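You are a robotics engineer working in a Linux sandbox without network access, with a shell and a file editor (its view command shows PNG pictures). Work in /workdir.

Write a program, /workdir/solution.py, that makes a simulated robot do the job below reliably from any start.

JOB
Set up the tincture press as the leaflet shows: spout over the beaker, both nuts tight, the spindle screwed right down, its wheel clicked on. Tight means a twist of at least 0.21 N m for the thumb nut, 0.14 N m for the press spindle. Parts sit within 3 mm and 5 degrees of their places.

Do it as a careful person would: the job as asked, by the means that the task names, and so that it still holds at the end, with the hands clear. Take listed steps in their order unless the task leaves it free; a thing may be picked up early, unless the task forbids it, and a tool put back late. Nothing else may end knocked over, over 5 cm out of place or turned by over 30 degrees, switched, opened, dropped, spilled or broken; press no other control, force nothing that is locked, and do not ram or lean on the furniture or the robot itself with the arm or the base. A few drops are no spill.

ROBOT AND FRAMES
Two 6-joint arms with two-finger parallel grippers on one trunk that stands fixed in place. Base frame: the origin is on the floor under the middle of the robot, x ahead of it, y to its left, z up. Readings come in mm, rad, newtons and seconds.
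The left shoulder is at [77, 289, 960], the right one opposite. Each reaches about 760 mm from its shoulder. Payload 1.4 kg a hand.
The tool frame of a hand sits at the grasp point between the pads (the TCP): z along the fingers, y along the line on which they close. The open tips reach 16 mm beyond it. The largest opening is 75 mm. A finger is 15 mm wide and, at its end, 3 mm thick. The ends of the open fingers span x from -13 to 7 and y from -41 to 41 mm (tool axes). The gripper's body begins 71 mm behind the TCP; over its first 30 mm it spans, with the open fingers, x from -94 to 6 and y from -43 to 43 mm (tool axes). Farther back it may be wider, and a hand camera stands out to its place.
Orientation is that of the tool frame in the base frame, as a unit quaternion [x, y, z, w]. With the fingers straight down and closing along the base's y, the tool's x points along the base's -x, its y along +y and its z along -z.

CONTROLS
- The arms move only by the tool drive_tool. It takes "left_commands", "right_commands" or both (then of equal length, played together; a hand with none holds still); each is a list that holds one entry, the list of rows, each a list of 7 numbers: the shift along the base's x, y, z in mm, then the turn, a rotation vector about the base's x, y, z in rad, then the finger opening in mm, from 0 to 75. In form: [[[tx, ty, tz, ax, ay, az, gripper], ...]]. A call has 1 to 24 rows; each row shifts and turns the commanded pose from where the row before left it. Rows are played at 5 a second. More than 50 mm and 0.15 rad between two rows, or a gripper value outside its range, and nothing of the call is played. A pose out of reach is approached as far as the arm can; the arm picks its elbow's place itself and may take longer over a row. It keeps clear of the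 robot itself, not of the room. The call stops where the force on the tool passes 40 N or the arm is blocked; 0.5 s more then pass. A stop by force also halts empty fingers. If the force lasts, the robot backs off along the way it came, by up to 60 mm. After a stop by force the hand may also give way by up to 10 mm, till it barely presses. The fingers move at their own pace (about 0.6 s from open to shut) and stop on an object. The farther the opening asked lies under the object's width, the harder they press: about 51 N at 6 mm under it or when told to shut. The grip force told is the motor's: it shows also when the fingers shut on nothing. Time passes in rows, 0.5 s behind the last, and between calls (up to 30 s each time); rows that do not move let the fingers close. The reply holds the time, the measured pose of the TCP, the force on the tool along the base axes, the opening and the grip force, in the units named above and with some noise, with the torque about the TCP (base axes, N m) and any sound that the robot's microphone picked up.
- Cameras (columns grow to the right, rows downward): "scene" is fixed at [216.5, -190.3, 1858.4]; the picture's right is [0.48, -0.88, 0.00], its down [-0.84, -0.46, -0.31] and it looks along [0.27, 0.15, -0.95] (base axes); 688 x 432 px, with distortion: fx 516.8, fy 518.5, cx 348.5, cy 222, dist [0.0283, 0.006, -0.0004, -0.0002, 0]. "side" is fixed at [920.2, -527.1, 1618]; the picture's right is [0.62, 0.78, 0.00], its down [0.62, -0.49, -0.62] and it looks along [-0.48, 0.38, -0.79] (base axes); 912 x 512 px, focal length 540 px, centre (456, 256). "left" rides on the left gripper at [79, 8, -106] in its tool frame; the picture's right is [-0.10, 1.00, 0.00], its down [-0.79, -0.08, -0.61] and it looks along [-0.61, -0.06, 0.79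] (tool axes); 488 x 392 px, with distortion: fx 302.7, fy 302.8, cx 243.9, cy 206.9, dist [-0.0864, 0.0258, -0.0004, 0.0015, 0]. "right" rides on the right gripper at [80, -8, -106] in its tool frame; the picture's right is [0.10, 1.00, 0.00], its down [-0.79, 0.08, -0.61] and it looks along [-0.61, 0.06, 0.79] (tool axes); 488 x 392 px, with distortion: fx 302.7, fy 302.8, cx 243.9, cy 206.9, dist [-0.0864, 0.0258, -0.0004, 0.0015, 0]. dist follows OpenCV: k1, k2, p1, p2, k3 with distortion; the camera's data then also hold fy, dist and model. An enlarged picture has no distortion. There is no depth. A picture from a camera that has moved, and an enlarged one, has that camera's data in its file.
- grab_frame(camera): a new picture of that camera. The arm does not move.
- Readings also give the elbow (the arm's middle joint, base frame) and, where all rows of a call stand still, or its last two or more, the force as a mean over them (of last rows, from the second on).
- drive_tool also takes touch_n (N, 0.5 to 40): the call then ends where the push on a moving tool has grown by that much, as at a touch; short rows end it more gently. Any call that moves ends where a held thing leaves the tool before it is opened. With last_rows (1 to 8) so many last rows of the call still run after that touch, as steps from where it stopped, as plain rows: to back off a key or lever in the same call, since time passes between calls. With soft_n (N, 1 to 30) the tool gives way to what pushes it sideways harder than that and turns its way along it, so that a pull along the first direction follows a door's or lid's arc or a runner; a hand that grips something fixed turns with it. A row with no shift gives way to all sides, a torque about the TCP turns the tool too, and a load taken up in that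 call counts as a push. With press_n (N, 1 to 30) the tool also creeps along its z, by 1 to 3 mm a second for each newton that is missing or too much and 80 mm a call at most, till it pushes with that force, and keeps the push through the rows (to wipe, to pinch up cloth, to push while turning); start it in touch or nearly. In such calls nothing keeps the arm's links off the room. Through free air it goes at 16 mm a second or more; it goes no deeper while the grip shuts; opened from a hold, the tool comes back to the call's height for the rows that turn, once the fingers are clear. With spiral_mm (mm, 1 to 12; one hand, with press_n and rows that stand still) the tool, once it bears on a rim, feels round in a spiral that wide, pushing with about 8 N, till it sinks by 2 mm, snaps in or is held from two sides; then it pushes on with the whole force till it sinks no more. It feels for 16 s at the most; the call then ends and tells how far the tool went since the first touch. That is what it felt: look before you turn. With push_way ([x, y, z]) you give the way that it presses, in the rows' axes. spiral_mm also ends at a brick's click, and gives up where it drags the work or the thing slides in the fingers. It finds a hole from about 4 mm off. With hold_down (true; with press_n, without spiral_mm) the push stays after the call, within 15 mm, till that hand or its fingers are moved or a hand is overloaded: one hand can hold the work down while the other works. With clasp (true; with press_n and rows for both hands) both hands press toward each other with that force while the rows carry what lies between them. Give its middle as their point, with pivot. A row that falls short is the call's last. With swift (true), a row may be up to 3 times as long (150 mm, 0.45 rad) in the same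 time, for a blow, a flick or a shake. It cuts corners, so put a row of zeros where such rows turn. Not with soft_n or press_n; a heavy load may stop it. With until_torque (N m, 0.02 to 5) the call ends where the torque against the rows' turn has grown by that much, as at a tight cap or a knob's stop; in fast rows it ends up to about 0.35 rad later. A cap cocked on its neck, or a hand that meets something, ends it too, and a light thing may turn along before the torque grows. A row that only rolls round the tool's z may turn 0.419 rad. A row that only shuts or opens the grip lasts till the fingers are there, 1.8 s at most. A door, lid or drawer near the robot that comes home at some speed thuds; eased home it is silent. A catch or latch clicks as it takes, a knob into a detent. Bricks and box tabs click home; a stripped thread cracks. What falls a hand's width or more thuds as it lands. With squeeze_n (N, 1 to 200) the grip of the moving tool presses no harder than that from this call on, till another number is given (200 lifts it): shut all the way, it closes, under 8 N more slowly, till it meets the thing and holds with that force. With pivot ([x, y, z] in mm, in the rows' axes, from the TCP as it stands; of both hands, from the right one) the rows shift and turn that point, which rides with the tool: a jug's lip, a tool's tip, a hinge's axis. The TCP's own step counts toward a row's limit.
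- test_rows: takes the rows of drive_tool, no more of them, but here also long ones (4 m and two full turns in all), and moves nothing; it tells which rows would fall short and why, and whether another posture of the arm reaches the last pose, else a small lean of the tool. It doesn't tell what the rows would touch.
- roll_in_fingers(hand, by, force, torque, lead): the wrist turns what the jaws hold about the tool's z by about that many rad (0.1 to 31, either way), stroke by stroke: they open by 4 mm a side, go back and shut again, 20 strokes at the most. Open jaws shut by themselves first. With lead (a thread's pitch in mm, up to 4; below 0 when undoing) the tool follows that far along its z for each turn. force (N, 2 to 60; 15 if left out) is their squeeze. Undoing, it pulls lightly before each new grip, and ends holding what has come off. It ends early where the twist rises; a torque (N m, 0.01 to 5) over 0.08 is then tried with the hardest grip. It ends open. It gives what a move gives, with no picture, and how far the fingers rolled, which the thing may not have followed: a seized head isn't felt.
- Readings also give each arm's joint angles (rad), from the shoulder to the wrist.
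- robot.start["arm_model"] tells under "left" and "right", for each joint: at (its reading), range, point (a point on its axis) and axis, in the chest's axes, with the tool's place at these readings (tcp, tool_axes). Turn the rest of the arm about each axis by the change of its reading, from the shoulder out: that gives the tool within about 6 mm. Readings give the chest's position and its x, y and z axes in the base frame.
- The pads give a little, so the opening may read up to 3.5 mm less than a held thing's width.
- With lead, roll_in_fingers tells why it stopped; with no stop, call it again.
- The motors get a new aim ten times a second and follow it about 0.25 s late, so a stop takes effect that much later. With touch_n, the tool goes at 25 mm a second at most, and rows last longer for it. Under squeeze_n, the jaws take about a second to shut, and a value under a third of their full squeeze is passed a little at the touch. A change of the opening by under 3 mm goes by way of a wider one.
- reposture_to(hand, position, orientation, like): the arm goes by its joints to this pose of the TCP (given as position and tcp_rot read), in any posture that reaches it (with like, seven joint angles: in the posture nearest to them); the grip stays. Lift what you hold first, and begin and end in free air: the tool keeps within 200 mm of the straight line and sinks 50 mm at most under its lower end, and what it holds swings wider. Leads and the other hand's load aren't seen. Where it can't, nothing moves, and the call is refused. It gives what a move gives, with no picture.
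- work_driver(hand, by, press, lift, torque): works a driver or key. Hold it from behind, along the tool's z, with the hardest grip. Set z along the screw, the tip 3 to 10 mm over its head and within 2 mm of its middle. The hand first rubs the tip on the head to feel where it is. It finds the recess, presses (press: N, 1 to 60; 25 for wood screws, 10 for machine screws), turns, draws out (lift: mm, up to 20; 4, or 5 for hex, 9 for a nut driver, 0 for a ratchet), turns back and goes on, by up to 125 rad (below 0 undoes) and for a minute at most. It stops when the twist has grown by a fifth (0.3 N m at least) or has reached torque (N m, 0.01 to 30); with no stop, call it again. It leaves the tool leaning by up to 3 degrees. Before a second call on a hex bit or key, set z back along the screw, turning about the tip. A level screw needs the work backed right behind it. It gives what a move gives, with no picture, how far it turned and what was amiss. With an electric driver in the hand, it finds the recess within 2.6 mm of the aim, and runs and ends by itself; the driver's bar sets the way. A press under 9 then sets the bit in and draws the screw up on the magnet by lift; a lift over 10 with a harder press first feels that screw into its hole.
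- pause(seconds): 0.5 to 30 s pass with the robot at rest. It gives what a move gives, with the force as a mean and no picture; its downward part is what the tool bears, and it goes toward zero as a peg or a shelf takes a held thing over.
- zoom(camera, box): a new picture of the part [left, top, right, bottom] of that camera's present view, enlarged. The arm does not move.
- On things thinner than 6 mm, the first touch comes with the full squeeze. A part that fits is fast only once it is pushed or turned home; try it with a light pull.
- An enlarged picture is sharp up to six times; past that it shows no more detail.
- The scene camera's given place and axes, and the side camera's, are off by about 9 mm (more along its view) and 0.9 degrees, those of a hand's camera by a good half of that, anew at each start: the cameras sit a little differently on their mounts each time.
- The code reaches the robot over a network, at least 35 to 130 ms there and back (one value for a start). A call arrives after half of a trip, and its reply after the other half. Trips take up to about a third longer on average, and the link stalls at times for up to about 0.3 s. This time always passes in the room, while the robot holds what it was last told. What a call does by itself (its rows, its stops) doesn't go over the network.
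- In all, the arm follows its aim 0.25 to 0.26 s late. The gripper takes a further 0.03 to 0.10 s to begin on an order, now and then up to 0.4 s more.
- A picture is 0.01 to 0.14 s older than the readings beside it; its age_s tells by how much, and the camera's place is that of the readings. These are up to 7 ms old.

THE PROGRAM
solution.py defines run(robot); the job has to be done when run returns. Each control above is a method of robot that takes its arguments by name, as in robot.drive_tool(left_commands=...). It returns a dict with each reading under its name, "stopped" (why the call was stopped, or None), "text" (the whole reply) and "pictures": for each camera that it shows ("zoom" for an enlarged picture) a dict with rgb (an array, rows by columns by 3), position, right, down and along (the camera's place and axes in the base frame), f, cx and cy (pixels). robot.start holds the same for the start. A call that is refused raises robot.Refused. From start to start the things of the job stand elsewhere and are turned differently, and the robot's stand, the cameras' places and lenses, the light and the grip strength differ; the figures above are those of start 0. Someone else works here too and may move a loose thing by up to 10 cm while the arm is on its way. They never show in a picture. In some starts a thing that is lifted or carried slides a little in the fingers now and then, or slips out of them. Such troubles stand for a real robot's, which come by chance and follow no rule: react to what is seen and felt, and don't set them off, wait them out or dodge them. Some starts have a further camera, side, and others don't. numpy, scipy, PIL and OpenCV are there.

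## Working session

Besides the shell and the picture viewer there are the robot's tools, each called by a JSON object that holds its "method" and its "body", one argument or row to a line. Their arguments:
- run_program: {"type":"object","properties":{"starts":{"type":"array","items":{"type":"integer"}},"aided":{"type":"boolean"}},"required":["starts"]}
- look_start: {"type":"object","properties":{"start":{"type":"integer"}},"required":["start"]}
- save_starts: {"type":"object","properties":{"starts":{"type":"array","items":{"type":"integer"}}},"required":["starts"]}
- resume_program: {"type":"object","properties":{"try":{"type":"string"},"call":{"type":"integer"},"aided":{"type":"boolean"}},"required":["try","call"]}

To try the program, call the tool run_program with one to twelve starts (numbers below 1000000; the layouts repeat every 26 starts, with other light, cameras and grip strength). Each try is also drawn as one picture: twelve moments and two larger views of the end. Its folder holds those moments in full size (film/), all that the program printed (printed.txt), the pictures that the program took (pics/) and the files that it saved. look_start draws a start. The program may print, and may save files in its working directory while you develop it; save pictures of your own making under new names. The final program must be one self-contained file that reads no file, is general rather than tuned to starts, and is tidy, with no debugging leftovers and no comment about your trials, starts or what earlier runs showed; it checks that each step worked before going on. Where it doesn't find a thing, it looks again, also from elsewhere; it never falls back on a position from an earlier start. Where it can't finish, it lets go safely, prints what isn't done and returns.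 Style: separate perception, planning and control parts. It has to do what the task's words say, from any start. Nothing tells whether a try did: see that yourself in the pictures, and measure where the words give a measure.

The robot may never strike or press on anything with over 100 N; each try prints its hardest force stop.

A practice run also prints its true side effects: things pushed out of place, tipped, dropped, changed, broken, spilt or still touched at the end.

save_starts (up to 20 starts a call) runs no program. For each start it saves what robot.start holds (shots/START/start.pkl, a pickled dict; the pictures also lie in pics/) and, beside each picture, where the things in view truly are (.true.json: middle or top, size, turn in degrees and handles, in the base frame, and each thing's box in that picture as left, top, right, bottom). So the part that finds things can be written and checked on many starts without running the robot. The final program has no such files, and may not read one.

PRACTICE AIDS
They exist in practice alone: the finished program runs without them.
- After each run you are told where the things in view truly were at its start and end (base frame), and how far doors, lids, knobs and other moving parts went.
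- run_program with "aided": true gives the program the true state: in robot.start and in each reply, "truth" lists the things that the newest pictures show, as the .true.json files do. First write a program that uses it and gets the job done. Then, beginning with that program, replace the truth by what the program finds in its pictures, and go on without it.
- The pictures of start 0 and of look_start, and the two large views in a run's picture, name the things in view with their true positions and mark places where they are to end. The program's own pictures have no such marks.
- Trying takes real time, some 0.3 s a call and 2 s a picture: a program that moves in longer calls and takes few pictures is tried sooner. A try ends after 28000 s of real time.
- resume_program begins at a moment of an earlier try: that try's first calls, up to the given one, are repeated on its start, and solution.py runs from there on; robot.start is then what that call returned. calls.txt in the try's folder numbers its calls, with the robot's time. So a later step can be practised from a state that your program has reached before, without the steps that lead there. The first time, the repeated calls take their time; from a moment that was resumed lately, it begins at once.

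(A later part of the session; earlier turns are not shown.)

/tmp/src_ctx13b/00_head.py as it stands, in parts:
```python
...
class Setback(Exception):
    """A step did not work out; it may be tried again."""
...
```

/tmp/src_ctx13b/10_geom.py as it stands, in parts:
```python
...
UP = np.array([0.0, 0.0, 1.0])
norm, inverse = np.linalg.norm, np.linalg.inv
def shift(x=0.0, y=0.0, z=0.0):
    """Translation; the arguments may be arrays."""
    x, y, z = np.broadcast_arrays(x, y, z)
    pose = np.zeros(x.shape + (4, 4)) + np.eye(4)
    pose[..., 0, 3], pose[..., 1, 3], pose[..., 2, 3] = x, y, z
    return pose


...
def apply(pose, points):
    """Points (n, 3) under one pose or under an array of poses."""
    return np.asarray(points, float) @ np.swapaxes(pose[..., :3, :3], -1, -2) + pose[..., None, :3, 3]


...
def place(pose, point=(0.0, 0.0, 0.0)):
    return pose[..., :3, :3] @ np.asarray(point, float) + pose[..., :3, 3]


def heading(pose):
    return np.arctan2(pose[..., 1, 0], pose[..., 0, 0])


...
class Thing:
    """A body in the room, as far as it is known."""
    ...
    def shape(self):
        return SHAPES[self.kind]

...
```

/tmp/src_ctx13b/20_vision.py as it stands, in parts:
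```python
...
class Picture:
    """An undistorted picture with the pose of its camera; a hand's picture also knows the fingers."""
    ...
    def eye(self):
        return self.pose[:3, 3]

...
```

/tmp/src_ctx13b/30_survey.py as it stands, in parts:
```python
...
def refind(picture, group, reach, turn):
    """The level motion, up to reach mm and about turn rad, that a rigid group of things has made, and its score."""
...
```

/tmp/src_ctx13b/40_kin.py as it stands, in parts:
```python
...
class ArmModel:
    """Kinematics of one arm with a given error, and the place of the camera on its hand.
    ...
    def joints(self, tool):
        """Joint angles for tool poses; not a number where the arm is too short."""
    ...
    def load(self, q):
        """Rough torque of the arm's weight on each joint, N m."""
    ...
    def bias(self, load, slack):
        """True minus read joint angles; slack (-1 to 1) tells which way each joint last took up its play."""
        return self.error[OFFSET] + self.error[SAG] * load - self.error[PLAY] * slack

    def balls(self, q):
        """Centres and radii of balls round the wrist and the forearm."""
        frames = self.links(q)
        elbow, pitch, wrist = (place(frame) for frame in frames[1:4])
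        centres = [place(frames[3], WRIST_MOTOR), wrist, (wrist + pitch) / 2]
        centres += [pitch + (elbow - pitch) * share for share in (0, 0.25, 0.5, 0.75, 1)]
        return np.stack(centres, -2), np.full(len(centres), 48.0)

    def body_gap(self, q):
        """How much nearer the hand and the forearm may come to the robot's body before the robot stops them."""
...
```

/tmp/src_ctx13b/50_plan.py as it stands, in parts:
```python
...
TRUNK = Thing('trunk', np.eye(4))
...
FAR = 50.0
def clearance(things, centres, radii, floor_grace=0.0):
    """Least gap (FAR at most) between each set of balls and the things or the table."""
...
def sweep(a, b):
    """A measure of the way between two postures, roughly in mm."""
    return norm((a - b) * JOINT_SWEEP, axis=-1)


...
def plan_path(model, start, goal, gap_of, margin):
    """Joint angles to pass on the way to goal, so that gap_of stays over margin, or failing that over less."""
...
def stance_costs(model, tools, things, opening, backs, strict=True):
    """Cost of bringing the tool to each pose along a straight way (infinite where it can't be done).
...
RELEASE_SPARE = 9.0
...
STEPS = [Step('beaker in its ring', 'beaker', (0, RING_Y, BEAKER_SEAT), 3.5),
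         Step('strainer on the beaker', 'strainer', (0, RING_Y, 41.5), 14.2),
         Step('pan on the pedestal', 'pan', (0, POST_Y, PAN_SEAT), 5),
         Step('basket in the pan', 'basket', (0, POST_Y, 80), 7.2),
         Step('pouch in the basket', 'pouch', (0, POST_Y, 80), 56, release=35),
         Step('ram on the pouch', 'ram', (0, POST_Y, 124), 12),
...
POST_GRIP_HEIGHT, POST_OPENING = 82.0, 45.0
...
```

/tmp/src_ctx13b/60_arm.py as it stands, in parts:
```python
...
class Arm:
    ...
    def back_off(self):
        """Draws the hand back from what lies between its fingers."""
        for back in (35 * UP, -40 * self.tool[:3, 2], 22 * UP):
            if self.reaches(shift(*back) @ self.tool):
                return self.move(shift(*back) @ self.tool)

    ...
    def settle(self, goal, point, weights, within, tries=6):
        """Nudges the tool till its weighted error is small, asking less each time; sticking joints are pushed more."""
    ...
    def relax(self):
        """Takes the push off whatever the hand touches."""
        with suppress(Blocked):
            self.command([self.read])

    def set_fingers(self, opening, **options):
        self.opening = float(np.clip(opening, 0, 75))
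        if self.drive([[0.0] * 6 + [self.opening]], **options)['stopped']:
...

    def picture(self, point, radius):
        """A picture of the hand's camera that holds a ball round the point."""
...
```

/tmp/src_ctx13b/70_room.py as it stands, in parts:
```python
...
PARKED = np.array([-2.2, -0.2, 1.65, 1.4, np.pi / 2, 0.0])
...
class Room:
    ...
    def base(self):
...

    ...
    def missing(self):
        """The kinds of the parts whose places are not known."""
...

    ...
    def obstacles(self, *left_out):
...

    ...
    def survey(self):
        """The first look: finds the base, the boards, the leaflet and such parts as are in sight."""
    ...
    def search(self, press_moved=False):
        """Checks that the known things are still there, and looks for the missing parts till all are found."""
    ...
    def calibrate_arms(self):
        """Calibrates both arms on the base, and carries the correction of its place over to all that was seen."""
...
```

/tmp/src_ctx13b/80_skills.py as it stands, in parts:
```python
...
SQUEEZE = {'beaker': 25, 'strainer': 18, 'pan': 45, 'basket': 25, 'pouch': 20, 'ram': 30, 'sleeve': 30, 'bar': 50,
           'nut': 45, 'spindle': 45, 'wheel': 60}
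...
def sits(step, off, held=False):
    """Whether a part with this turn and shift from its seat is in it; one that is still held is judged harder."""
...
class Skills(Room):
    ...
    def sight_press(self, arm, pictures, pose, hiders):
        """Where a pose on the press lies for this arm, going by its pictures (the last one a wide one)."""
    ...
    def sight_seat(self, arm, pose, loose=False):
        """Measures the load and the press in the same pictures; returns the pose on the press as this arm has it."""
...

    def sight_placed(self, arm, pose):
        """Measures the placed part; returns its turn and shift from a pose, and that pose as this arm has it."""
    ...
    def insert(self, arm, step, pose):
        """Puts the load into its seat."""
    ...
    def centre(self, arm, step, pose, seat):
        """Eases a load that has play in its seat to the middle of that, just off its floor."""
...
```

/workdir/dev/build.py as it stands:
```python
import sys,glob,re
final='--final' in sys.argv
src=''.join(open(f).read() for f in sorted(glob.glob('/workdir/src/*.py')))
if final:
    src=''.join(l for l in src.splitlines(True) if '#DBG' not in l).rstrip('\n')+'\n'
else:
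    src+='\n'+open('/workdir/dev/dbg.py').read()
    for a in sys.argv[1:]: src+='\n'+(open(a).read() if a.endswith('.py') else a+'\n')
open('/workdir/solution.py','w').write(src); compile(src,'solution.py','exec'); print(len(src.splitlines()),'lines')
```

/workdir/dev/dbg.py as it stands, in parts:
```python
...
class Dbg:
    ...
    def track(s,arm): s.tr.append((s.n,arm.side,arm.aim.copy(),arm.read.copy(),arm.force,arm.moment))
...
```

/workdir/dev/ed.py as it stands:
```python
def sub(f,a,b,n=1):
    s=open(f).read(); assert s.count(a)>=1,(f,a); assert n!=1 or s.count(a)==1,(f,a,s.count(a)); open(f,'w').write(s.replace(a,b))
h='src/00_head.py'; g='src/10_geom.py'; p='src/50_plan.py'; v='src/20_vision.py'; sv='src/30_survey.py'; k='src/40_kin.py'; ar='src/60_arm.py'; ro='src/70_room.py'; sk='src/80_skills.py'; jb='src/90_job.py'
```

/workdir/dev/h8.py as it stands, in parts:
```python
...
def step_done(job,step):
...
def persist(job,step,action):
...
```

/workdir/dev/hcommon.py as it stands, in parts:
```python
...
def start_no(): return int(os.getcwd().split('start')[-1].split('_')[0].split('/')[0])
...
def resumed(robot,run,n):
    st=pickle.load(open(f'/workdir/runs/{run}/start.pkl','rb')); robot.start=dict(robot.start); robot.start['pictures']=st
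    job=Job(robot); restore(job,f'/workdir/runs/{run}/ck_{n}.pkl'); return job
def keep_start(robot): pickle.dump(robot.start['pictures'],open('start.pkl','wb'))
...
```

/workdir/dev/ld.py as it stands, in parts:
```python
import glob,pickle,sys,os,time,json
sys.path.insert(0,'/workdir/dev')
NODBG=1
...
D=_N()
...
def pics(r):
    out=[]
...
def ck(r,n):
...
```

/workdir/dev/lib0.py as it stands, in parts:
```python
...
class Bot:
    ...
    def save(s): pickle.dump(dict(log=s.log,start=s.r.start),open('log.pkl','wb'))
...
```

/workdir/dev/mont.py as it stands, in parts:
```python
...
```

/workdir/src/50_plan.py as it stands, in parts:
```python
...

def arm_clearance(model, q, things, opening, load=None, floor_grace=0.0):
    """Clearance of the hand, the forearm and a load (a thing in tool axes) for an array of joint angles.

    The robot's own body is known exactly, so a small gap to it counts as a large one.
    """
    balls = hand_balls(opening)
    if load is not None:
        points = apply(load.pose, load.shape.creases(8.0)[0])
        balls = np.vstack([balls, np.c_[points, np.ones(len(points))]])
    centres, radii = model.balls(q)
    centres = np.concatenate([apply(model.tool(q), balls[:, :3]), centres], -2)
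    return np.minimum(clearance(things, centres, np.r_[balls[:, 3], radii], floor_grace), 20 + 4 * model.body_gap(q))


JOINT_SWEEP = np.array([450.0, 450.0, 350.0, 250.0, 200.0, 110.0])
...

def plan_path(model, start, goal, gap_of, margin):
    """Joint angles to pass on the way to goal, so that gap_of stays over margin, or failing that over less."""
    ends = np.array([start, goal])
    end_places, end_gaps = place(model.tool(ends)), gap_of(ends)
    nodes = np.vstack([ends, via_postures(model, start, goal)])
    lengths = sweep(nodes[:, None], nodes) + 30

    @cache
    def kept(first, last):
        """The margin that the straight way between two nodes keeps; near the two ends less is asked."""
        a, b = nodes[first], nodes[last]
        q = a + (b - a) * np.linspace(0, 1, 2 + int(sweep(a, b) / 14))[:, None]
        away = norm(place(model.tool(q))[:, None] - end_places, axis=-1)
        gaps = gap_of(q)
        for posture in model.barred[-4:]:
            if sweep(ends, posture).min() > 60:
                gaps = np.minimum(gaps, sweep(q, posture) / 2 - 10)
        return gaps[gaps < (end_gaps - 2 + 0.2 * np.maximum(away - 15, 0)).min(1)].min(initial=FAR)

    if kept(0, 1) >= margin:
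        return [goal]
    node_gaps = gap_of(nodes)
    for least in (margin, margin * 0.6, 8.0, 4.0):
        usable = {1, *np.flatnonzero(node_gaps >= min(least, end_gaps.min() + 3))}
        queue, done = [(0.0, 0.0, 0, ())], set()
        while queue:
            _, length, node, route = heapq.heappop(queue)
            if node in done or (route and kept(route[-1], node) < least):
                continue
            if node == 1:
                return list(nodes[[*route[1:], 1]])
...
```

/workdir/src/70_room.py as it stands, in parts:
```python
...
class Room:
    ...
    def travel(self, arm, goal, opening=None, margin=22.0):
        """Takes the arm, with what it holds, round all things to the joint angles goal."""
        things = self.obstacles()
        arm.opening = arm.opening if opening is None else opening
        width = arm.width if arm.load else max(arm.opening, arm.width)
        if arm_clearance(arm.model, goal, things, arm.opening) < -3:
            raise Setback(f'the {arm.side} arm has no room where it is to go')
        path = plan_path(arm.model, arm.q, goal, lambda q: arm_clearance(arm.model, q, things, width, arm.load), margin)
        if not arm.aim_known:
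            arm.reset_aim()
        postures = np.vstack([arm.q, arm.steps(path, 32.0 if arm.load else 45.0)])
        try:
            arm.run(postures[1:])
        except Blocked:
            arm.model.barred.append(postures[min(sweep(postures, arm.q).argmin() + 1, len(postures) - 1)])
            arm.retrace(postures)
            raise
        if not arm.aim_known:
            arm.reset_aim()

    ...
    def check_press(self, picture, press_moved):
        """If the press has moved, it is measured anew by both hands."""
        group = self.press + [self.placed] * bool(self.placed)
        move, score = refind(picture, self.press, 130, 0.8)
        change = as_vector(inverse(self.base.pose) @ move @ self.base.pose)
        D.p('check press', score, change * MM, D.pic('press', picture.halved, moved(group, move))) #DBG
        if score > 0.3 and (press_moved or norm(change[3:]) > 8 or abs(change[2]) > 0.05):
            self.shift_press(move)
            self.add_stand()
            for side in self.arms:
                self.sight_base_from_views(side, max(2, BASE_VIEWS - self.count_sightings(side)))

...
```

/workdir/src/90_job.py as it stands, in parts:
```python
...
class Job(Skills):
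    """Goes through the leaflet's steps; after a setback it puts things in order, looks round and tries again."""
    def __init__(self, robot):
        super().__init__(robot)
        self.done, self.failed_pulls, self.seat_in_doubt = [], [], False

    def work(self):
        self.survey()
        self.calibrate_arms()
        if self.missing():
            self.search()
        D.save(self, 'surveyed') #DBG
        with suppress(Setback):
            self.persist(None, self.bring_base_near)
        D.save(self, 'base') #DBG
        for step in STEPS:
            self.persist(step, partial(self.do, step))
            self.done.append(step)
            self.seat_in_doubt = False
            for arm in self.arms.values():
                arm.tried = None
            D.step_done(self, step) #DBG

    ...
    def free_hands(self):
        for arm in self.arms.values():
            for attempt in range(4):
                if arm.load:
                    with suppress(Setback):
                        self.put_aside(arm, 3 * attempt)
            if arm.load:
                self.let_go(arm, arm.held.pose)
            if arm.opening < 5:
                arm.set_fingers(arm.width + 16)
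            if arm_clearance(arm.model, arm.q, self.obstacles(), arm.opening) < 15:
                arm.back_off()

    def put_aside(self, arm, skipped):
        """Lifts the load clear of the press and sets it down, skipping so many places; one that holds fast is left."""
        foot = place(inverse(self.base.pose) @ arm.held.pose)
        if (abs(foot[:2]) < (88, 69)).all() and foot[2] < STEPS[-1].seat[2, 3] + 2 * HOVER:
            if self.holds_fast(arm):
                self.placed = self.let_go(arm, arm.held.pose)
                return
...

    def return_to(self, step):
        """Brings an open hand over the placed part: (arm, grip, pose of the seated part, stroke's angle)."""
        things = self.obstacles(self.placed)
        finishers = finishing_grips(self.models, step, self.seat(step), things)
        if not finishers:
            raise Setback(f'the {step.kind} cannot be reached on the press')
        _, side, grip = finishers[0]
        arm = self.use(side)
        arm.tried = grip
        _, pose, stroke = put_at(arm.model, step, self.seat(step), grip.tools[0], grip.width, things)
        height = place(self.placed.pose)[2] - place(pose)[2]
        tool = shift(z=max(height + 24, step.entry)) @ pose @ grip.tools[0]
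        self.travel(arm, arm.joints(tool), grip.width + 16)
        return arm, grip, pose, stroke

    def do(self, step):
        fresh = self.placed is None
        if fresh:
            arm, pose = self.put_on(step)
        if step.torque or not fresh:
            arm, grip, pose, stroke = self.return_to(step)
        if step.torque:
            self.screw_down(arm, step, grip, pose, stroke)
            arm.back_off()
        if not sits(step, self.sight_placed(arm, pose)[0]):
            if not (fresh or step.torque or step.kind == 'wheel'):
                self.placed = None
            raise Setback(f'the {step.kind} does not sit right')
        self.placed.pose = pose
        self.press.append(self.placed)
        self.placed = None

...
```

View /tmp/m.png

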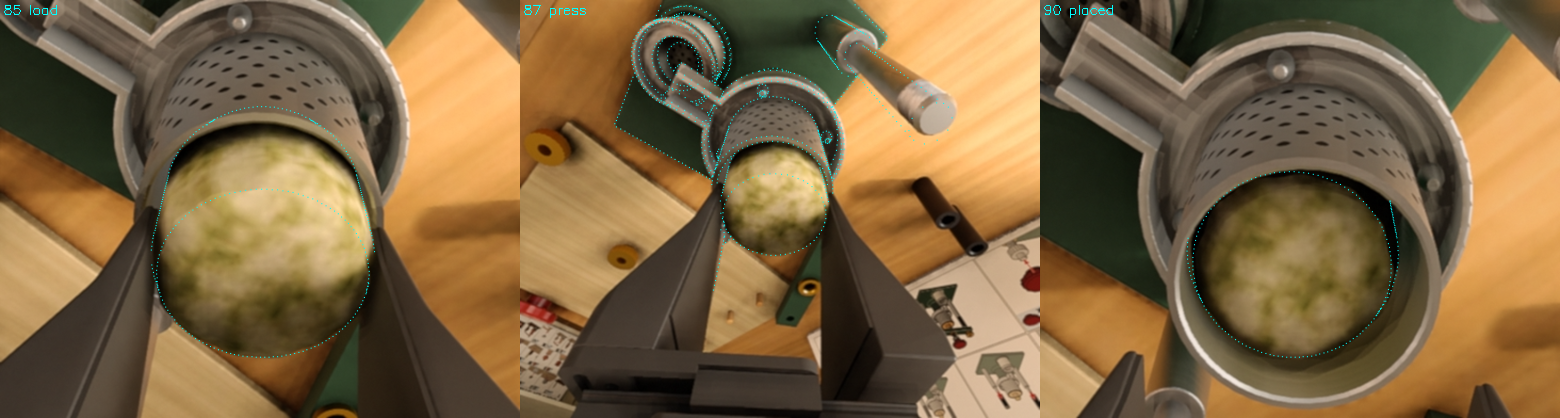

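```bash
cd /workdir && grep -a -h DROP runs/033_start*/log.txt | cut -d']' -f2- | cut -c1-140 | sort | sed 's/score//; s/TRUE.*//; s/  */ /g'
```

```text
 DROP low left w 46.50 0.51 moved [ 0.4 0.9 -24.5] relax [-0. 0. 0.4] open [ 0.1 -0.2 -0.2] lean 1.04 1.03 
 DROP low left w 46.70 0.50 moved [ 0.3 0.2 -22. ] relax [ 0.2 -0.1 -1. ] open [ 0.2 0. -0.2] lean 1.19 0.79 
 DROP low left w 46.70 0.50 moved [ 0.7 0.6 -26.3] relax [ 1.1 -0.1 -0.6] open [-0.2 0. 0. ] lean 1.59 1.05 
 DROP low left w 47.10 0.47 moved [ -0.2 0.7 -25. ] relax [ 0.4 -0. 0.1] open [-0.1 -0. 0. ] lean 1.77 0.83 
 DROP low left w 47.10 0.58 moved [ 1.4 0. -24.6] relax [ 0.5 0.2 -1.5] open [-0. -0. 0.1] lean 24.80 22.35 
 DROP narrow left w 46.40 0.48 moved [ -0.3 0.5 -34. ] relax [-0.2 -0.1 -0.2] open [ 0. 0. -0.1] lean 1.06 0.43 
 DROP narrow left w 46.50 0.52 moved [ -0.2 0.6 -33.5] relax [ 0. 0. -0.3] open [-0.1 0. 0.2] lean 1.23 1.00 
 DROP narrow left w 46.70 0.47 moved [ -0.4 0.7 -33. ] relax [-0.2 0. -0.4] open [ 0.1 -0. 0.1] lean 1.09 0.29 
 DROP narrow left w 46.70 0.53 moved [ -5.3 9.6 -33.8] relax [ 1.1 -0. -1. ] open [-0.1 0. 0.2] lean 1.52 24.39 
 DROP narrow left w 46.90 0.49 moved [ -2. 0.8 -32. ] relax [-1.1 0.1 -0.3] open [-0.3 0. 0.1] lean 1.25 0.49 
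 DROP norelax left w 46.60 0.49 moved [ -0.8 0.3 -32.5] relax [0. 0. 0.] open [-0.5 -0.1 1.1] lean 0.85 0.38 
 DROP norelax left w 46.70 0.49 moved [ 6.3 3.7 -34.8] relax [0. 0. 0.] open [ 0.3 -0.1 -0.6] lean 0.71 0.90 
 DROP norelax left w 46.90 0.47 moved [ -0.3 0.6 -31.8] relax [0. 0. 0.] open [-0.4 -0.5 1.5] lean 1.13 0.48 
 DROP norelax left w 47.10 0.45 moved [ -0.3 0.5 -32.7] relax [0. 0. 0.] open [-0.2 0. -0.1] lean 1.52 0.62 
 DROP norelax left w 47.20 0.62 moved [ 0.1 -0.5 -31.8] relax [0. 0. 0.] open [ 0.3 -0.2 0.5] lean 21.19 24.55 
 DROP now left w 46.30 0.47 moved [ -1.1 0.6 -37. ] relax [-0.5 0. -0.7] open [ 0.2 0. -0.4] lean 1.51 0.77 
 DROP now left w 46.40 0.49 moved [ 0.3 0.8 -31.5] relax [ 0.5 0. -0.3] open [-0.1 0.1 0. ] lean 1.27 0.68 
 DROP now left w 46.60 0.50 moved [ -0.3 0.6 -33. ] relax [-0.3 -0. -0.4] open [ 0.3 0. -0.3] lean 1.29 0.81 
 DROP now left w 46.60 0.52 moved [ -0.7 0.8 -32.5] relax [-0.4 0.2 0.2] open [-0. -0. -0.1] lean 1.45 0.94 
 DROP soft left w 46.80 0.48 moved [ 0.2 0.9 -32.7] relax [ 0.2 0.2 -0. ] open [-0. 0. 0.] lean 1.16 0.63 
 DROP soft left w 46.80 0.49 moved [ -0.6 0.6 -34.6] relax [-0.2 0. -0.6] open [-0.2 -0. 0.3] lean 0.90 0.47 
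 DROP soft left w 47.00 0.49 moved [ 2.8 2.9 -33.1] relax [-0.7 0.2 -0.4] open [-0.2 -0.3 0.2] lean 0.84 1.01 
 DROP soft left w 47.10 0.52 moved [ -1.8 0.7 -34.4] relax [-0.6 0. -0.9] open [-0.4 0. 0.3] lean 1.39 0.71 
 DROP soft left w 47.50 0.49 moved [ -0. 0.7 -34.6] relax [-0.1 -0. -0. ] open [ 0.1 -0. -0.2] lean 1.15 0.37 
 DROP soft3 left w 46.80 0.48 moved [ -0.6 0.7 -36.1] relax [-0. -0. -0.3] open [-0.2 0. 0.1] lean 1.44 0.74 
 DROP soft3 left w 46.90 0.48 moved [ -1.6 0.6 -33.3] relax [-0.9 -0. -0.3] open [ 0.1 0. -0.1] lean 1.00 0.69 
 DROP soft3 left w 47.10 0.48 moved [ -1. 0.7 -38.1] relax [-0.4 -0. -0.2] open [ 0.2 0. -0. ] lean 1.09 0.80 
 DROP soft3 left w 47.30 0.60 moved [ -0.3 0.1 -30.5] relax [-0.3 -0. -0.5] open [-0. -0. -0.] lean 23.13 22.43 
 DROP soft3 left w 47.50 0.44 moved [ 0.2 0.4 -32.8] relax [ 0. -0. -0.4] open [ 0. -0. 0.] lean 1.58 1.43 
```

```bash
cd /workdir && sed -n 1,40p dev/ld.py | cut -c1-220; cat > /tmp/t.py <<'EOF'
import sys; sys.path.insert(0,'/workdir/dev')
from ld import *
import re
TR={'040_start135':((442,-152),(442,-151),(441.6,-151)),'040_start140':((387,379),(387,380),(387.6,380)),'040_start131':((345,47),(345,45),(344.8,46.4)),'040_start136':((423,123),(425,124),(423.4,123.2)),'040_start138':((380,39),(380,39),(380,39.3)),'040_start141':((426,-94),(426,-94),(426.8,-94.8)),'041_start134':((455,-96),(454,-99),(454.4,-94.7)),'041_start137':((416,-150),(416,-148),(417.3,-149.6)),'041_start139':((400,-87),(399,-86),(400,-86.1)),'041_start142':((399,95),(399,96),(400,94.5)),'041_start144':((359,15),(360,15),(358.9,15))}
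ims=[]
for run,(b,p,ax) in TR.items():
    L=open(f'/workdir/runs/{run}/log.txt',errors='ignore').read()
    n=int(re.findall(r'\[(\d+) [^\n]*DONE pouch',L)[0]); side=re.findall(r'take pouch (\w+)',L)[-1]
    st=pickle.load(open(f'/workdir/runs/{run}/ck_{n}.pkl','rb')); m=ArmModel(side,*st['arms'][side][:2])
    ps=[]
    with open(f'/workdir/runs/{run}/pics.pkl','rb') as f:
        while True:
            d=pickle.load(f)
            if d['n']>n: break
            ps=ps[-6:]+[d]
    held,pr,_,pr2,_,pl=ps[-6:]
    tool=held['pose']@inverse(held['mount']); y=tool[:3,1]*[1,1,0]; y/=norm(y); H=np.array([np.cross(y,-UP),y,UP])
    hp=held['things'][0][1]; bp=[p_ for k,p_ in pr['things'] if k=='basket'][0]; bp2=[p_ for k,p_ in pr2['things'] if k=='basket'][0]; pp=pl['things'][0][1]
    tr=[t for t in pickle.load(open(f'/workdir/runs/{run}/track.pkl','rb')) if t[1]==side]
    before=[t for t in tr if t[0]<=held['n']][-1]; after=[t for t in tr if t[0]>held['n']][0]
    rel=place(m.tool(after[3]))-place(m.tool(before[3]))
    top=place(pp,(0,0,36)); eye=place(pl['pose']); fixed=eye+(top-eye)*(place(bp2,(0,0,37))[2]-eye[2])/(top-eye)[2]
    r=lambda v:np.round(v,1)
    print(run[4:],side[0],'held',r(H@(place(hp,(0,0,22))-place(bp,(0,0,56))))[:2],'inhand y %.1f'%place(inverse(tool)@hp,(0,0,36))[1],'relax',r(H@rel),'| true p-axis',r(H@np.r_[np.subtract(p,ax),0])[:2],'b-axis',r(H@np.r_[np.subtract(b,ax),0])[:2],'| meas',r(H@(fixed-place(bp2,(0,0,37))))[:2])
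    ims+= [cv2.resize(cv2.imdecode(d['jpg'],1),(260,209)) for d in (held,pl)]
ims+=[ims[0]*0]*2
cv2.imwrite('/tmp/m.png',np.vstack([np.hstack(ims[i:i+6]) for i in range(0,24,6)])[...,::-1])
EOF
OMP_NUM_THREADS=1 python3 /tmp/t.py
```

```text
import glob,pickle,sys,os,time,json
sys.path.insert(0,'/workdir/dev')
NODBG=1
exec(''.join(open(f).read() for f in sorted(glob.glob('/workdir/src/*.py'))))
from mont import mont
np.set_printoptions(suppress=True,linewidth=200,precision=2)
class _N:
    def __getattr__(s,k): return lambda *a,**k:None
D=_N()
def rundir(r):
    return r if os.path.isdir(str(r)) else '/workdir/runs/%s'%r if os.path.isdir('/workdir/runs/%s'%r) else sorted(glob.glob('/workdir/runs/%s*'%r))[-1]
def pics(r):
    out=[]
    with open(rundir(r)+'/pics.pkl','rb') as f:
        while True:
            try: d=pickle.load(f)
            except EOFError: return out
            out.append(d)
def P(d): return Picture(cv2.imdecode(d['jpg'],1),d['focal'],d['centre'],d['pose'],d['mount'],d['opening'])
def TH(l): return [Thing(k,p) for k,p in l]
def overlay(pic,things,hiders=(),k=2,col=(0,255,255),im=None):
    if im is None: im=cv2.resize(pic.rgb,None,fx=k,fy=k,interpolation=cv2.INTER_CUBIC)
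    if things:
        u=np.round((pic.pixels(visible_edges(pic,things,hiders,spacing=4)[0])+.5)*k-.5).astype(int)
        for x,y in u: im[max(y-1,0):y+1,max(x-1,0):x+1]=col
    return im
def show(r,idx,cols=3,w=488,raw=False):
    L=pics(r); idx=[i for i in idx if i<len(L)]
    mont([overlay(P(L[i]),[] if raw else TH(L[i]['things']),TH(L[i]['hiders'])) for i in idx],cols,w,labels=['%d %s'%(i,L[i]['tag']) for i in idx])
def ck(r,n):
    st=pickle.load(open(rundir(r)+'/ck_%d.pkl'%n,'rb')); things=TH(st['things']); models={s:ArmModel(s,a[0],a[1]) for s,a in st['arms'].items()}
    return st,things,[things[i] for i in st['press']],models
if __name__=='__main__':
    a=sys.argv; show(a[1],eval(a[2]),int(a[3]) if len(a)>3 else 3,int(a[4]) if len(a)>4 else 488,len(a)>5)
start135 r held [0.3 0. ] inhand y -0.1 relax [ 0.1  0.3 -0. ] | true p-axis [-0.4 -0.2] b-axis [ 0.  -1.1] | meas [ 0.6 -0.1]
start140 l held [0.6 0.6] inhand y -0.1 relax [ 0.9 -1.1 -1.4] | true p-axis [0.6 0.2] b-axis [ 0.9 -0.7] | meas [1.1 0.6]
start131 l held [ 1.  -0.3] inhand y 0.1 relax [ 0.3 -0.1 -0.2] | true p-axis [-1. -1.] b-axis [0.2 0.6] | meas [-1.  -0.9]
start136 l held [0.5 0.1] inhand y -0.0 relax [ 0.1 -0.2 -0.4] | true p-axis [-1.5 -1. ] b-axis [0.4 0.3] | meas [-1.1 -0.5]
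start138 l held [0.1 0.2] inhand y -0.1 relax [ 0.2 -0.  -0.4] | true p-axis [ 0.1 -0.3] b-axis [ 0.1 -0.3] | meas [ 0.3 -0.1]
start141 l held [ 0.2 -0. ] inhand y -0.1 relax [ 1.1 -0.4 -0.5] | true p-axis [ 1.1 -0.1] b-axis [ 1.1 -0.1] | meas [ 1.1 -1.1]
start134 r held [0.3 0.9] inhand y 0.2 relax [ 0.9 -0.3 -1.4] | true p-axis [-2.8 -3.3] b-axis [-1.3 -0.5] | meas [-1.3 -2.6]
start137 l held [ 0.6 -0.2] inhand y -0.2 relax [ 2.   0.1 -3.7] | true p-axis [2.1 0. ] b-axis [ 0.5 -1.3] | meas [ 1.2 -0. ]
start139 l held [-0.2  0.2] inhand y 0.3 relax [-0.1  1.1 -0.6] | true p-axis [0.4 0.9] b-axis [ 0.8 -0.4] | meas [-0.8  1. ]
start142 l held [-0.3 -0. ] inhand y 0.1 relax [ 1.1  0.7 -1.6] | true p-axis [0.7 1.7] b-axis [0.9 0.7] | meas [0.5 1.2]
start144 l held [-0.3  0.1] inhand y -0.1 relax [ 0.4  0.1 -0.7] | true p-axis [-1.  -0.4] b-axis [-0.1 -0. ] | meas [-0.8  0.4]
```

View /tmp/m.png

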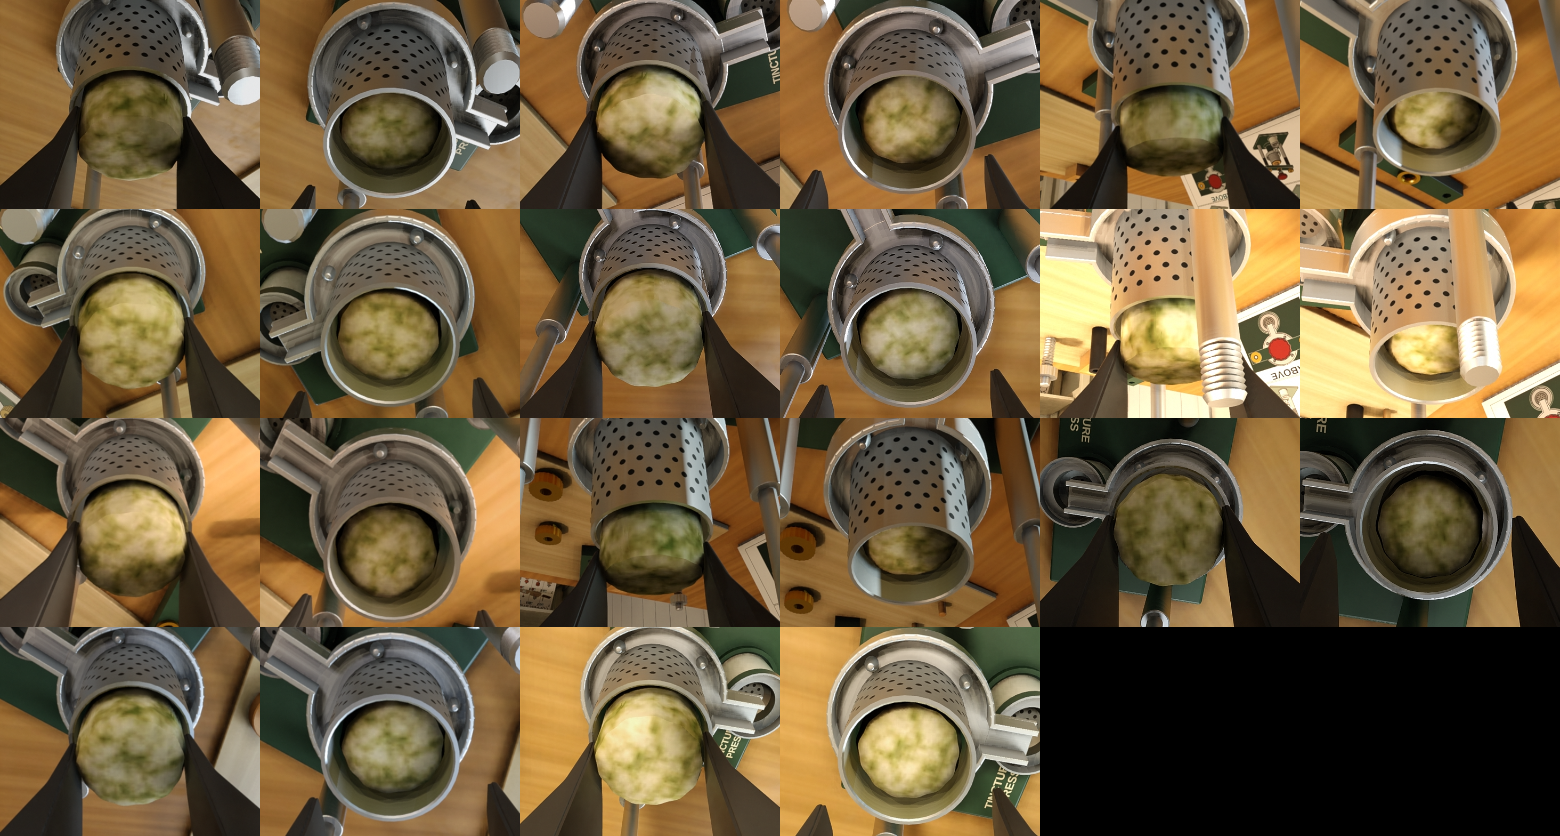

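```bash
cd /workdir && cat > /tmp/e3.py <<'EOF'
exec(open('/workdir/dev/ed.py').read())
sub(p,'''def arm_clearance(model, q, things, opening, load=None, floor_grace=0.0):
    """Clearance of the hand, the forearm and a load (a thing in tool axes) for an array of joint angles.

    The robot's own body is known exactly, so a small gap to it counts as a large one.
    """
''','''def arm_gaps(model, q, things, opening, load=None, floor_grace=0.0):
    """The gaps from the hand, the forearm and a load (a thing in tool axes) to the things and to the robot's body.

    The body is known exactly, so a small gap to it counts as a large one.
    """
''')
sub(p,'''    return np.minimum(clearance(things, centres, np.r_[balls[:, 3], radii], floor_grace), 20 + 4 * model.body_gap(q))
''','''    to_things = clearance(things, centres, np.r_[balls[:, 3], radii], floor_grace)
    return np.stack([to_things, np.minimum(20 + 4 * model.body_gap(q), FAR)], -1)


def arm_clearance(model, q, things, opening, floor_grace=0.0):
    return arm_gaps(model, q, things, opening, None, floor_grace).min(-1)
''')
sub(p,'''def plan_path(model, start, goal, gap_of, margin):
    """Joint angles to pass on the way to goal, so that gap_of stays over margin, or failing that over less."""
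    ends = np.array([start, goal])
    end_places, end_gaps = place(model.tool(ends)), gap_of(ends)
''','''def plan_path(model, start, goal, gaps_of, margin):
    """Joint angles to pass on the way to goal, so that both gaps stay over margin, or failing that over less."""
    ends = np.array([start, goal])
    end_places, end_gaps = place(model.tool(ends)), gaps_of(ends)
    overlaps = np.maximum(-end_gaps, 0) * [1, 0]
''')
sub(p,'''        away = norm(place(model.tool(q))[:, None] - end_places, axis=-1)
        gaps = gap_of(q)
''','''        away = norm(place(model.tool(q))[:, None] - end_places, axis=-1, keepdims=True)
        asked = end_gaps - 2 + 0.2 * np.maximum(away - 15, 0) + np.minimum(overlaps, 0.5 * away)
        gaps = gaps_of(q)
''')
sub(p,'''                gaps = np.minimum(gaps, sweep(q, posture) / 2 - 10)
        return gaps[gaps < (end_gaps - 2 + 0.2 * np.maximum(away - 15, 0)).min(1)].min(initial=FAR)
''','''                gaps[:, 1] = np.minimum(gaps[:, 1], sweep(q, posture) / 2 - 10)
        return gaps[gaps < asked.min(1)].min(initial=FAR)
''')
sub(p,'''    node_gaps = gap_of(nodes)
''','''    node_gaps = gaps_of(nodes).min(1)
''')
sub(ro,'''lambda q: arm_clearance(arm.model, q, things, width, arm.load), margin)''','''lambda q: arm_gaps(arm.model, q, things, width, arm.load), margin)''')
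sub(ro,'''        move, score = refind(picture, self.press, 130, 0.8)
''','''        move, score = refind(picture, self.press, 130, 0.8)
        if score < 0.3:
            far_move, far_score = refind(picture, self.press, 320, np.pi)
            move, score = (far_move, far_score) if far_score > 0.45 else (move, score)
''')
sub(sk,'''            with suppress(Setback):
                arm.move(shift(*pull.back) @ arm.tool)
''','''            self.leave_post(arm, pull.back)

    def leave_post(self, arm, back):
        """Draws the open hand back from a post or, where there is no room for that, up over its top."""
        for way in (back, 135 * UP):
            if stance_costs(arm.model, arm.tool[None], self.obstacles(self.base), POST_OPENING, way, False)[0] < np.inf:
                with suppress(Setback):
                    return arm.move(shift(*way) @ arm.tool)
''')
sub(jb,'''    def return_to(self, step):
        """Brings an open hand over the placed part: (arm, grip, pose of the seated part, stroke's angle)."""
        things = self.obstacles(self.placed)
''','''    def return_to(self, step, part):
        """Brings an open hand over a part on the press: (arm, grip, pose of the seated part, stroke's angle)."""
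        things = self.obstacles(part, self.placed)
''')
sub(jb,'''        height = place(self.placed.pose)[2] - place(pose)[2]
''','''        height = place(part.pose)[2] - place(pose)[2]
''')
sub(jb,'''    def do(self, step):
''','''    def jog_basket(self, way):
        """Shifts the seated basket within its play and back to the middle; returns the arm that did it."""
        step, basket = self.done[-1], self.press[-1]
        arm, grip, pose, _ = self.return_to(step, basket)
        tool = self.sight_press(arm, [arm.picture(basket.middle, 500)], pose, []) @ grip.tools[0]
        arm.move(tool, 12.0)
        arm.settle(tool, (0, 0, 10), np.array([20, 20, 20, 0.8, 0.8, 0.8]), 1.0)
        arm.set_fingers(0, squeeze_n=SQUEEZE[basket.kind])
        arm.load, arm.grip = Thing(basket.kind, inverse(grip.tools[0])), grip
        self.press.remove(basket)
        try:
            for goal in (shift(*way) @ pose, pose):
                self.centre(arm, step, goal, self.sight_seat(arm, goal))
        finally:
            self.press.append(basket)
            arm.load = None
            arm.relax()
            arm.set_fingers(grip.width + RELEASE_SPARE)
        arm.back_off()
        return arm

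    def centre_pouch(self, arm, pose):
        """A pouch that has landed near the basket's wall is pushed toward the middle with that wall."""
        for _ in range(2):
            off, seat = self.sight_placed(arm, pose)
            view = place(inverse(seat) @ arm.tool @ arm.model.mount) - self.placed.shape.middle
            astray = (off[3:] - view * (off[5] - 1) / view[2]) * [1, 1, 0]
            D.p('astray', pose[:3, :3] @ astray, D.true(self.placed), D.true(self.press[-1]), D.true(self.press[-2])) #DBG
            if norm(astray) < 1.9:
                break
            arm = self.jog_basket(pose[:3, :3] @ astray * -2.5 / norm(astray))
        return arm

    def do(self, step):
''')
sub(jb,'''            arm, grip, pose, stroke = self.return_to(step)
''','''            arm, grip, pose, stroke = self.return_to(step, self.placed)
''')
sub(jb,'''            arm.back_off()
        if not sits(step, self.sight_placed(arm, pose)[0]):
            if not (fresh or step.torque or step.kind == 'wheel'):
                self.placed = None
            raise Setback(f'the {step.kind} does not sit right')
''','''            arm.back_off()
        if not sits(step, self.sight_placed(arm, pose)[0]):
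            if not (fresh or step.torque or step.kind == 'wheel'):
                self.placed = None
            raise Setback(f'the {step.kind} does not sit right')
        if step.kind == 'pouch':
            self.centre_pouch(arm, pose)
''')
sub(jb,'''        for _ in range(2):
            off, seat = self.sight_placed(arm, pose)
            view''','''        while self.jogs_left:
            off, seat = self.sight_placed(arm, pose)
            view''')
sub(jb,'''                break
            arm = self.jog_basket(pose[:3, :3] @ astray * -2.5 / norm(astray))
        return arm
''','''                return
            self.jogs_left -= 1
            arm = self.jog_basket(pose[:3, :3] @ astray * -2.5 / norm(astray))
''')
sub(jb,'''        self.done, self.failed_pulls, self.seat_in_doubt = [], [], False
''','''        self.done, self.failed_pulls, self.seat_in_doubt, self.jogs_left = [], [], False, 2
''')
EOF
python3 /tmp/e3.py; grep -n "arm_clearance\|plan_path" dev/*.py | head -5
cat > dev/h12.py <<'EOF'
def partial_work(job):
    job.survey(); job.calibrate_arms()
    if job.missing(): job.search()
    with suppress(Setback): job.persist(None, job.bring_base_near)
    D.save(job,'base')
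    if start_no()%26==2: return
    for step in STEPS[2:5]:
        job.persist(step, partial(job.do, step)); job.done.append(step); job.seat_in_doubt=False; D.step_done(job,step)
Job.work=partial_work
_centre=Job.centre
def off_centre(job,arm,step,pose,seat):
    if step.kind=='pouch':
        a=start_no(); s=shift(3.6*np.cos(a),3.6*np.sin(a)); pose,seat=s@pose,s@seat
    return _centre(job,arm,step,pose,seat)
Job.centre=off_centre
EOF
cat > /tmp/t.py <<'EOF'
import sys; sys.path.insert(0,'/workdir/dev')
from ld import *
st,things,press,models=ck('041_start132',216); base=press[0]; m=models['left']
tr=pickle.load(open('/workdir/runs/041_start132/track.pkl','rb'))
read=[t for t in tr if t[0]==191][0][3]
q=read+m.bias(m.load(read),np.zeros(6)); T=m.tool(q); back=-55*T[:3,2]+10*UP
oth=[t for t in things if t is not base]+[TRUNK]
print([stance_costs(m,T[None],oth,POST_OPENING,w,False) for w in (back,135*UP)])
gap=lambda q: arm_gaps(m,q,things+[TRUNK],POST_OPENING)
for s in (0,0.5):
    q0=m.joints(shift(*back*s)@T); a=q0
    for b in plan_path(m,q0,PARKED,gap,35.):
        qs=a+(b-a)*np.linspace(0,1,200)[:,None]; print(s,'leg to',np.round(place(m.tool(b))),'min gaps',gap(qs).min(0)); a=b
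L=pics('041_start132')
for i in (34,len(L)-1-[d['tag']=='press' and d['mount'] is None for d in L[::-1]].index(True)):
    d=L[i]; im=cv2.resize(cv2.imdecode(d['jpg'],1),None,fx=2,fy=2,interpolation=cv2.INTER_CUBIC)
    pic=Picture(im,d['focal']*2,d['centre']*2,d['pose']); t=time.time(); mv,s=refind(pic,press,320,np.pi); print(i,s,place(mv@base.pose),np.degrees(heading(mv@base.pose)),time.time()-t)
import resource; print(resource.getrusage(0).ru_maxrss/1e3)
EOF
OMP_NUM_THREADS=1 python3 /tmp/t.py; python3 dev/build.py dev/hcommon.py dev/h8.py dev/h12.py; python3 dev/lint.py
```

```text
dev/h9.py:10:            if abs(q[0]-posture[0])>2.6 or arm_clearance(m,q[None],[],75)[0]<0 or place(m.tool(q))[2]>1200: continue
dev/h9.py:11:            near=arm_clearance(m,q[None],[TRUNK],75,floor_grace=99)[0]
[array([inf]), array([3.67])]
0 leg to [326. -16. 853.] min gaps [ 8.79 36.17]
0 leg to [326. -16. 993.] min gaps [ 8.79 36.67]
0 leg to [ -73.  486. 1065.] min gaps [48.91 50.  ]
3164 lines
unused MM
Traceback (most recent call last):
  File "/tmp/t.py", line 12, in <module>
    for b in plan_path(m,q0,PARKED,gap,35.):
             ~~~~~~~~~^^^^^^^^^^^^^^^^^^^^^
  File "<string>", line 1294, in plan_path
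ld.Setback: there is no free way for the arm
```

```bash
cd /workdir && python3 - <<'EOF'
s=open('/tmp/t.py').read()
s=s.replace('''for s in (0,0.5):
    q0=m.joints(shift(*back*s)@T); a=q0
    for b in plan_path(m,q0,PARKED,gap,35.):''','''for s in (0,35,70):
  q0=m.joints(shift(z=s)@shift(*back*.5)@T); a=q0; print(s,gap(q0),[gap(m.joints(shift(z=s+z)@shift(*back*.5)@T)) for z in (15,30,60,110)])
  with suppress(Setback):
    for b in plan_path(m,q0,PARKED,gap,35.):''')
open('/tmp/t.py','w').write(s)
EOF
OMP_NUM_THREADS=1 python3 /tmp/t.py; sed -n 1,60p dev/dry.py | cut -c1-200
```

```text
[array([inf]), array([3.67])]
0 [-12.12 -48.87] [array([-12.12, -48.61]), array([ -9.69, -26.21]), array([14.99, 50.  ]), array([25.22, 50.  ])]
35 [ -6.59 -11.13] [array([ 5.76, 41.61]), array([19.72, 50.  ]), array([21.4, 50. ]), array([49.57, 50.  ])]
35 leg to [248. 442. 989.] min gaps [ -6.59 -11.13]
35 leg to [ -73.  486. 1065.] min gaps [50. 50.]
70 [21.35 50.  ] [array([21.35, 50.  ]), array([22.21, 50.  ]), array([37.21, 50.  ]), array([50., 50.])]
70 leg to [275.   8. 934.] min gaps [21.35 50.  ]
70 leg to [ -73.  486. 1065.] min gaps [27.06 50.  ]
34 0.5993824063077332 [370.49 103.66 739.66] -85.14079869535075 1.289001226425171
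140 0.15025203311436533 [415.84 243.07 740.1 ] 105.31840021501283 1.2468667030334473
238.556
exec(open('/workdir/dev/sv.py').read())
def layout(s):
    T=layout_truth(s) if s!=10 else layout_truth(s)+[dict(name='basket parts board',centre=[0,0,0],yaw=0,tilt=0)]; th=from_truth(T); tl=[t for t in T if KIND.get(t['name'])]
    parts=[x for x in th if x.kind in RESTS]
    if s==10: th=[x for x in th if x.kind!='board']; tl=[t for t in tl if KIND[t['name']]!='board']; th+=fixed(10); tl+=[dict(tilt=0)]*len(fixed(10))
    for x,t in zip(th,tl):
        if x.kind=='leaflet': x.pose=x.pose@spin('z',np.pi*(x.pose[:3,1]@place(x.pose)<0))
        if x.kind=='board': x.pose=x.pose@spin('z',np.pi*(x.pose[:3,1]@place(x.pose)<0))
    for x,t in zip(th,tl):
        if x.kind in RESTS and t['tilt']>60: x.pose=shift(*t['centre'][:2],t['foot_top_z'][0])@resting_poses(x.kind,np.pi/2,spin('z',np.radians([LY])))[0]; x.pose=rest(x,[y for y in th if y.kind=='boa
        elif x.kind in RESTS and t['tilt']>3: x.pose=rest(x,[y for y in th if y.kind=='board'])
    return th,parts
LY=40
def one(s):
    t0=time.time(); th,parts=layout(s); base=[x for x in th if x.kind=='base'][0]; txt=f'{s}: n={len(parts)} '
    models={k:ArmModel(k,USUAL_ERROR,shift(80,8 if k=='left' else -8,-106)) for k in ('left','right')}
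    obst=lambda *o:[x for x in th if x not in o]+[TRUNK]
    def put(part,way): part.pose=way.end; part.pose=rest(part,th)
    txt+='awk %.1f '%awkwardness(models,base.pose)
    for _ in range(3):
      if awkwardness(models,base.pose)>1.0:
        pull=plan_pull(models,base,obst(),parts,[])
        if not pull: txt+='NOPULL '; break
        txt+='pull %s %s tilt%d blk %s '%(pull.side,pull.way[:2].round(),np.degrees(np.pi-lean(pull.tool)),[b.kind for b in pull.blockers])
        for b in pull.blockers:
            fin=cheapest_first((g.cost+tilt_cost(g.tools[0]),k,g) for k in models for g in grips(b.kind))
            ghosts=lambda spots:np.min([norm(np.maximum(abs(apply(inverse(p),spots)[:,:2])-[88,69],0),axis=1) for p in pull.poses],0)>b.shape.spread+45
            way=plan_regrasp(models,b,fin,obst(b),ghosts)
            if way: put(b,way)
            else: txt+='NOCLEAR '
        base.pose=pull.poses[8]; txt+='-> %.1f (%ds) '%(awkwardness(models,base.pose),time.time()-t0)
    for st in STEPS:
        c=[p for p in parts if p.kind==st.kind]
        if not c: txt+='|?'+st.kind; th.append(Thing(st.kind,base.pose@st.seat)); continue
        part=c[0]; parts.remove(part); seat=base.pose@st.seat; txt+='|'+st.kind[:4]
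        for _ in range(5):
            fin=finishing_grips(models,st,seat,obst(part))
            if not fin: txt+=' NOFIN'; break
            if not upright(part):
                way=plan_righting(models,part,obst(part)); txt+=' right'
                if not way: txt+=' NONE'; break
                txt+='%d'%np.degrees(lean(way.end)); put(part,way); continue
            d=cheapest_pick(models,part,fin,obst(part))
            if d:
                txt+=' %s%d c%d'%(d[1][0],np.degrees(np.arctan2(-d[2].grip.tools[0,0,2],-d[2].grip.tools[0,2,2])).round(),d[0])
                if st.torque: txt+=' s%d'%np.degrees(put_at(models[d[1]],st,seat,d[2].grip.tools[0],d[2].grip.width,obst(part))[2])
                break
            way=plan_regrasp(models,part,fin,obst(part)); txt+=' re'
            if not way: txt+=' NONE'; pickle.dump(([(x.kind,x.pose) for x in obst(part)],part.kind,part.pose,seat,STEPS.index(st)),open(f'/tmp/none{s}{part.kind}.pkl','wb')); break
            put(part,way)
        part.pose=seat
    print(txt,'%ds'%(time.time()-t0),flush=True)
if __name__=='__main__': pmap(one,range(16) if len(sys.argv)<2 else eval(sys.argv[1]))
```

```bash
cd /workdir && cat > /tmp/e4.py <<'EOF'
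exec(open('/workdir/dev/ed.py').read())
sub(p,'''    centres = np.concatenate([apply(model.tool(q), balls[:, :3]), centres], -2)
    to_things = clearance(things, centres, np.r_[balls[:, 3], radii], floor_grace)
    return np.stack([to_things, np.minimum(20 + 4 * model.body_gap(q), FAR)], -1)
''','''    centres, radii = np.concatenate([apply(model.tool(q), balls[:, :3]), centres], -2), np.r_[balls[:, 3], radii]
    to_things = clearance([thing for thing in things if thing is not TRUNK], centres, radii, floor_grace)
    to_body = np.minimum(clearance([TRUNK], centres, radii, FAR), 20 + 4 * model.body_gap(q))
    return np.stack([to_things, to_body], -1)
''')
EOF
python3 /tmp/e4.py; sed -i '/^L=pics/,$d' /tmp/t.py; OMP_NUM_THREADS=1 python3 /tmp/t.py; python3 dev/build.py dev/hcommon.py dev/h8.py dev/h12.py; python3 dev/lint.py
```

```text
[array([inf]), array([3.67])]
0 [ 17.25 -48.87] [array([ 18.35, -48.61]), array([ 21.35, -26.21]), array([21.35, 14.99]), array([25.22, 50.  ])]
0 leg to [305.  -6. 873.] min gaps [ 17.25 -48.87]
0 leg to [274.  33. 903.] min gaps [ 21.35 -26.21]
0 leg to [ -73.  486. 1065.] min gaps [46.3  12.57]
35 [ 21.35 -11.13] [array([21.35,  5.76]), array([21.35, 19.72]), array([21.4 , 48.86]), array([49.57, 50.  ])]
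35 leg to [275.   8. 899.] min gaps [ 21.35 -11.15]
35 leg to [ -73.  486. 1065.] min gaps [25.88  9.25]
70 [21.35 24.51] [array([21.35, 39.06]), array([22.21, 50.  ]), array([37.21, 50.  ]), array([50., 50.])]
70 leg to [275.   8. 934.] min gaps [21.35 24.51]
70 leg to [ -73.  486. 1065.] min gaps [27.06 44.25]
3165 lines
unused MM
```

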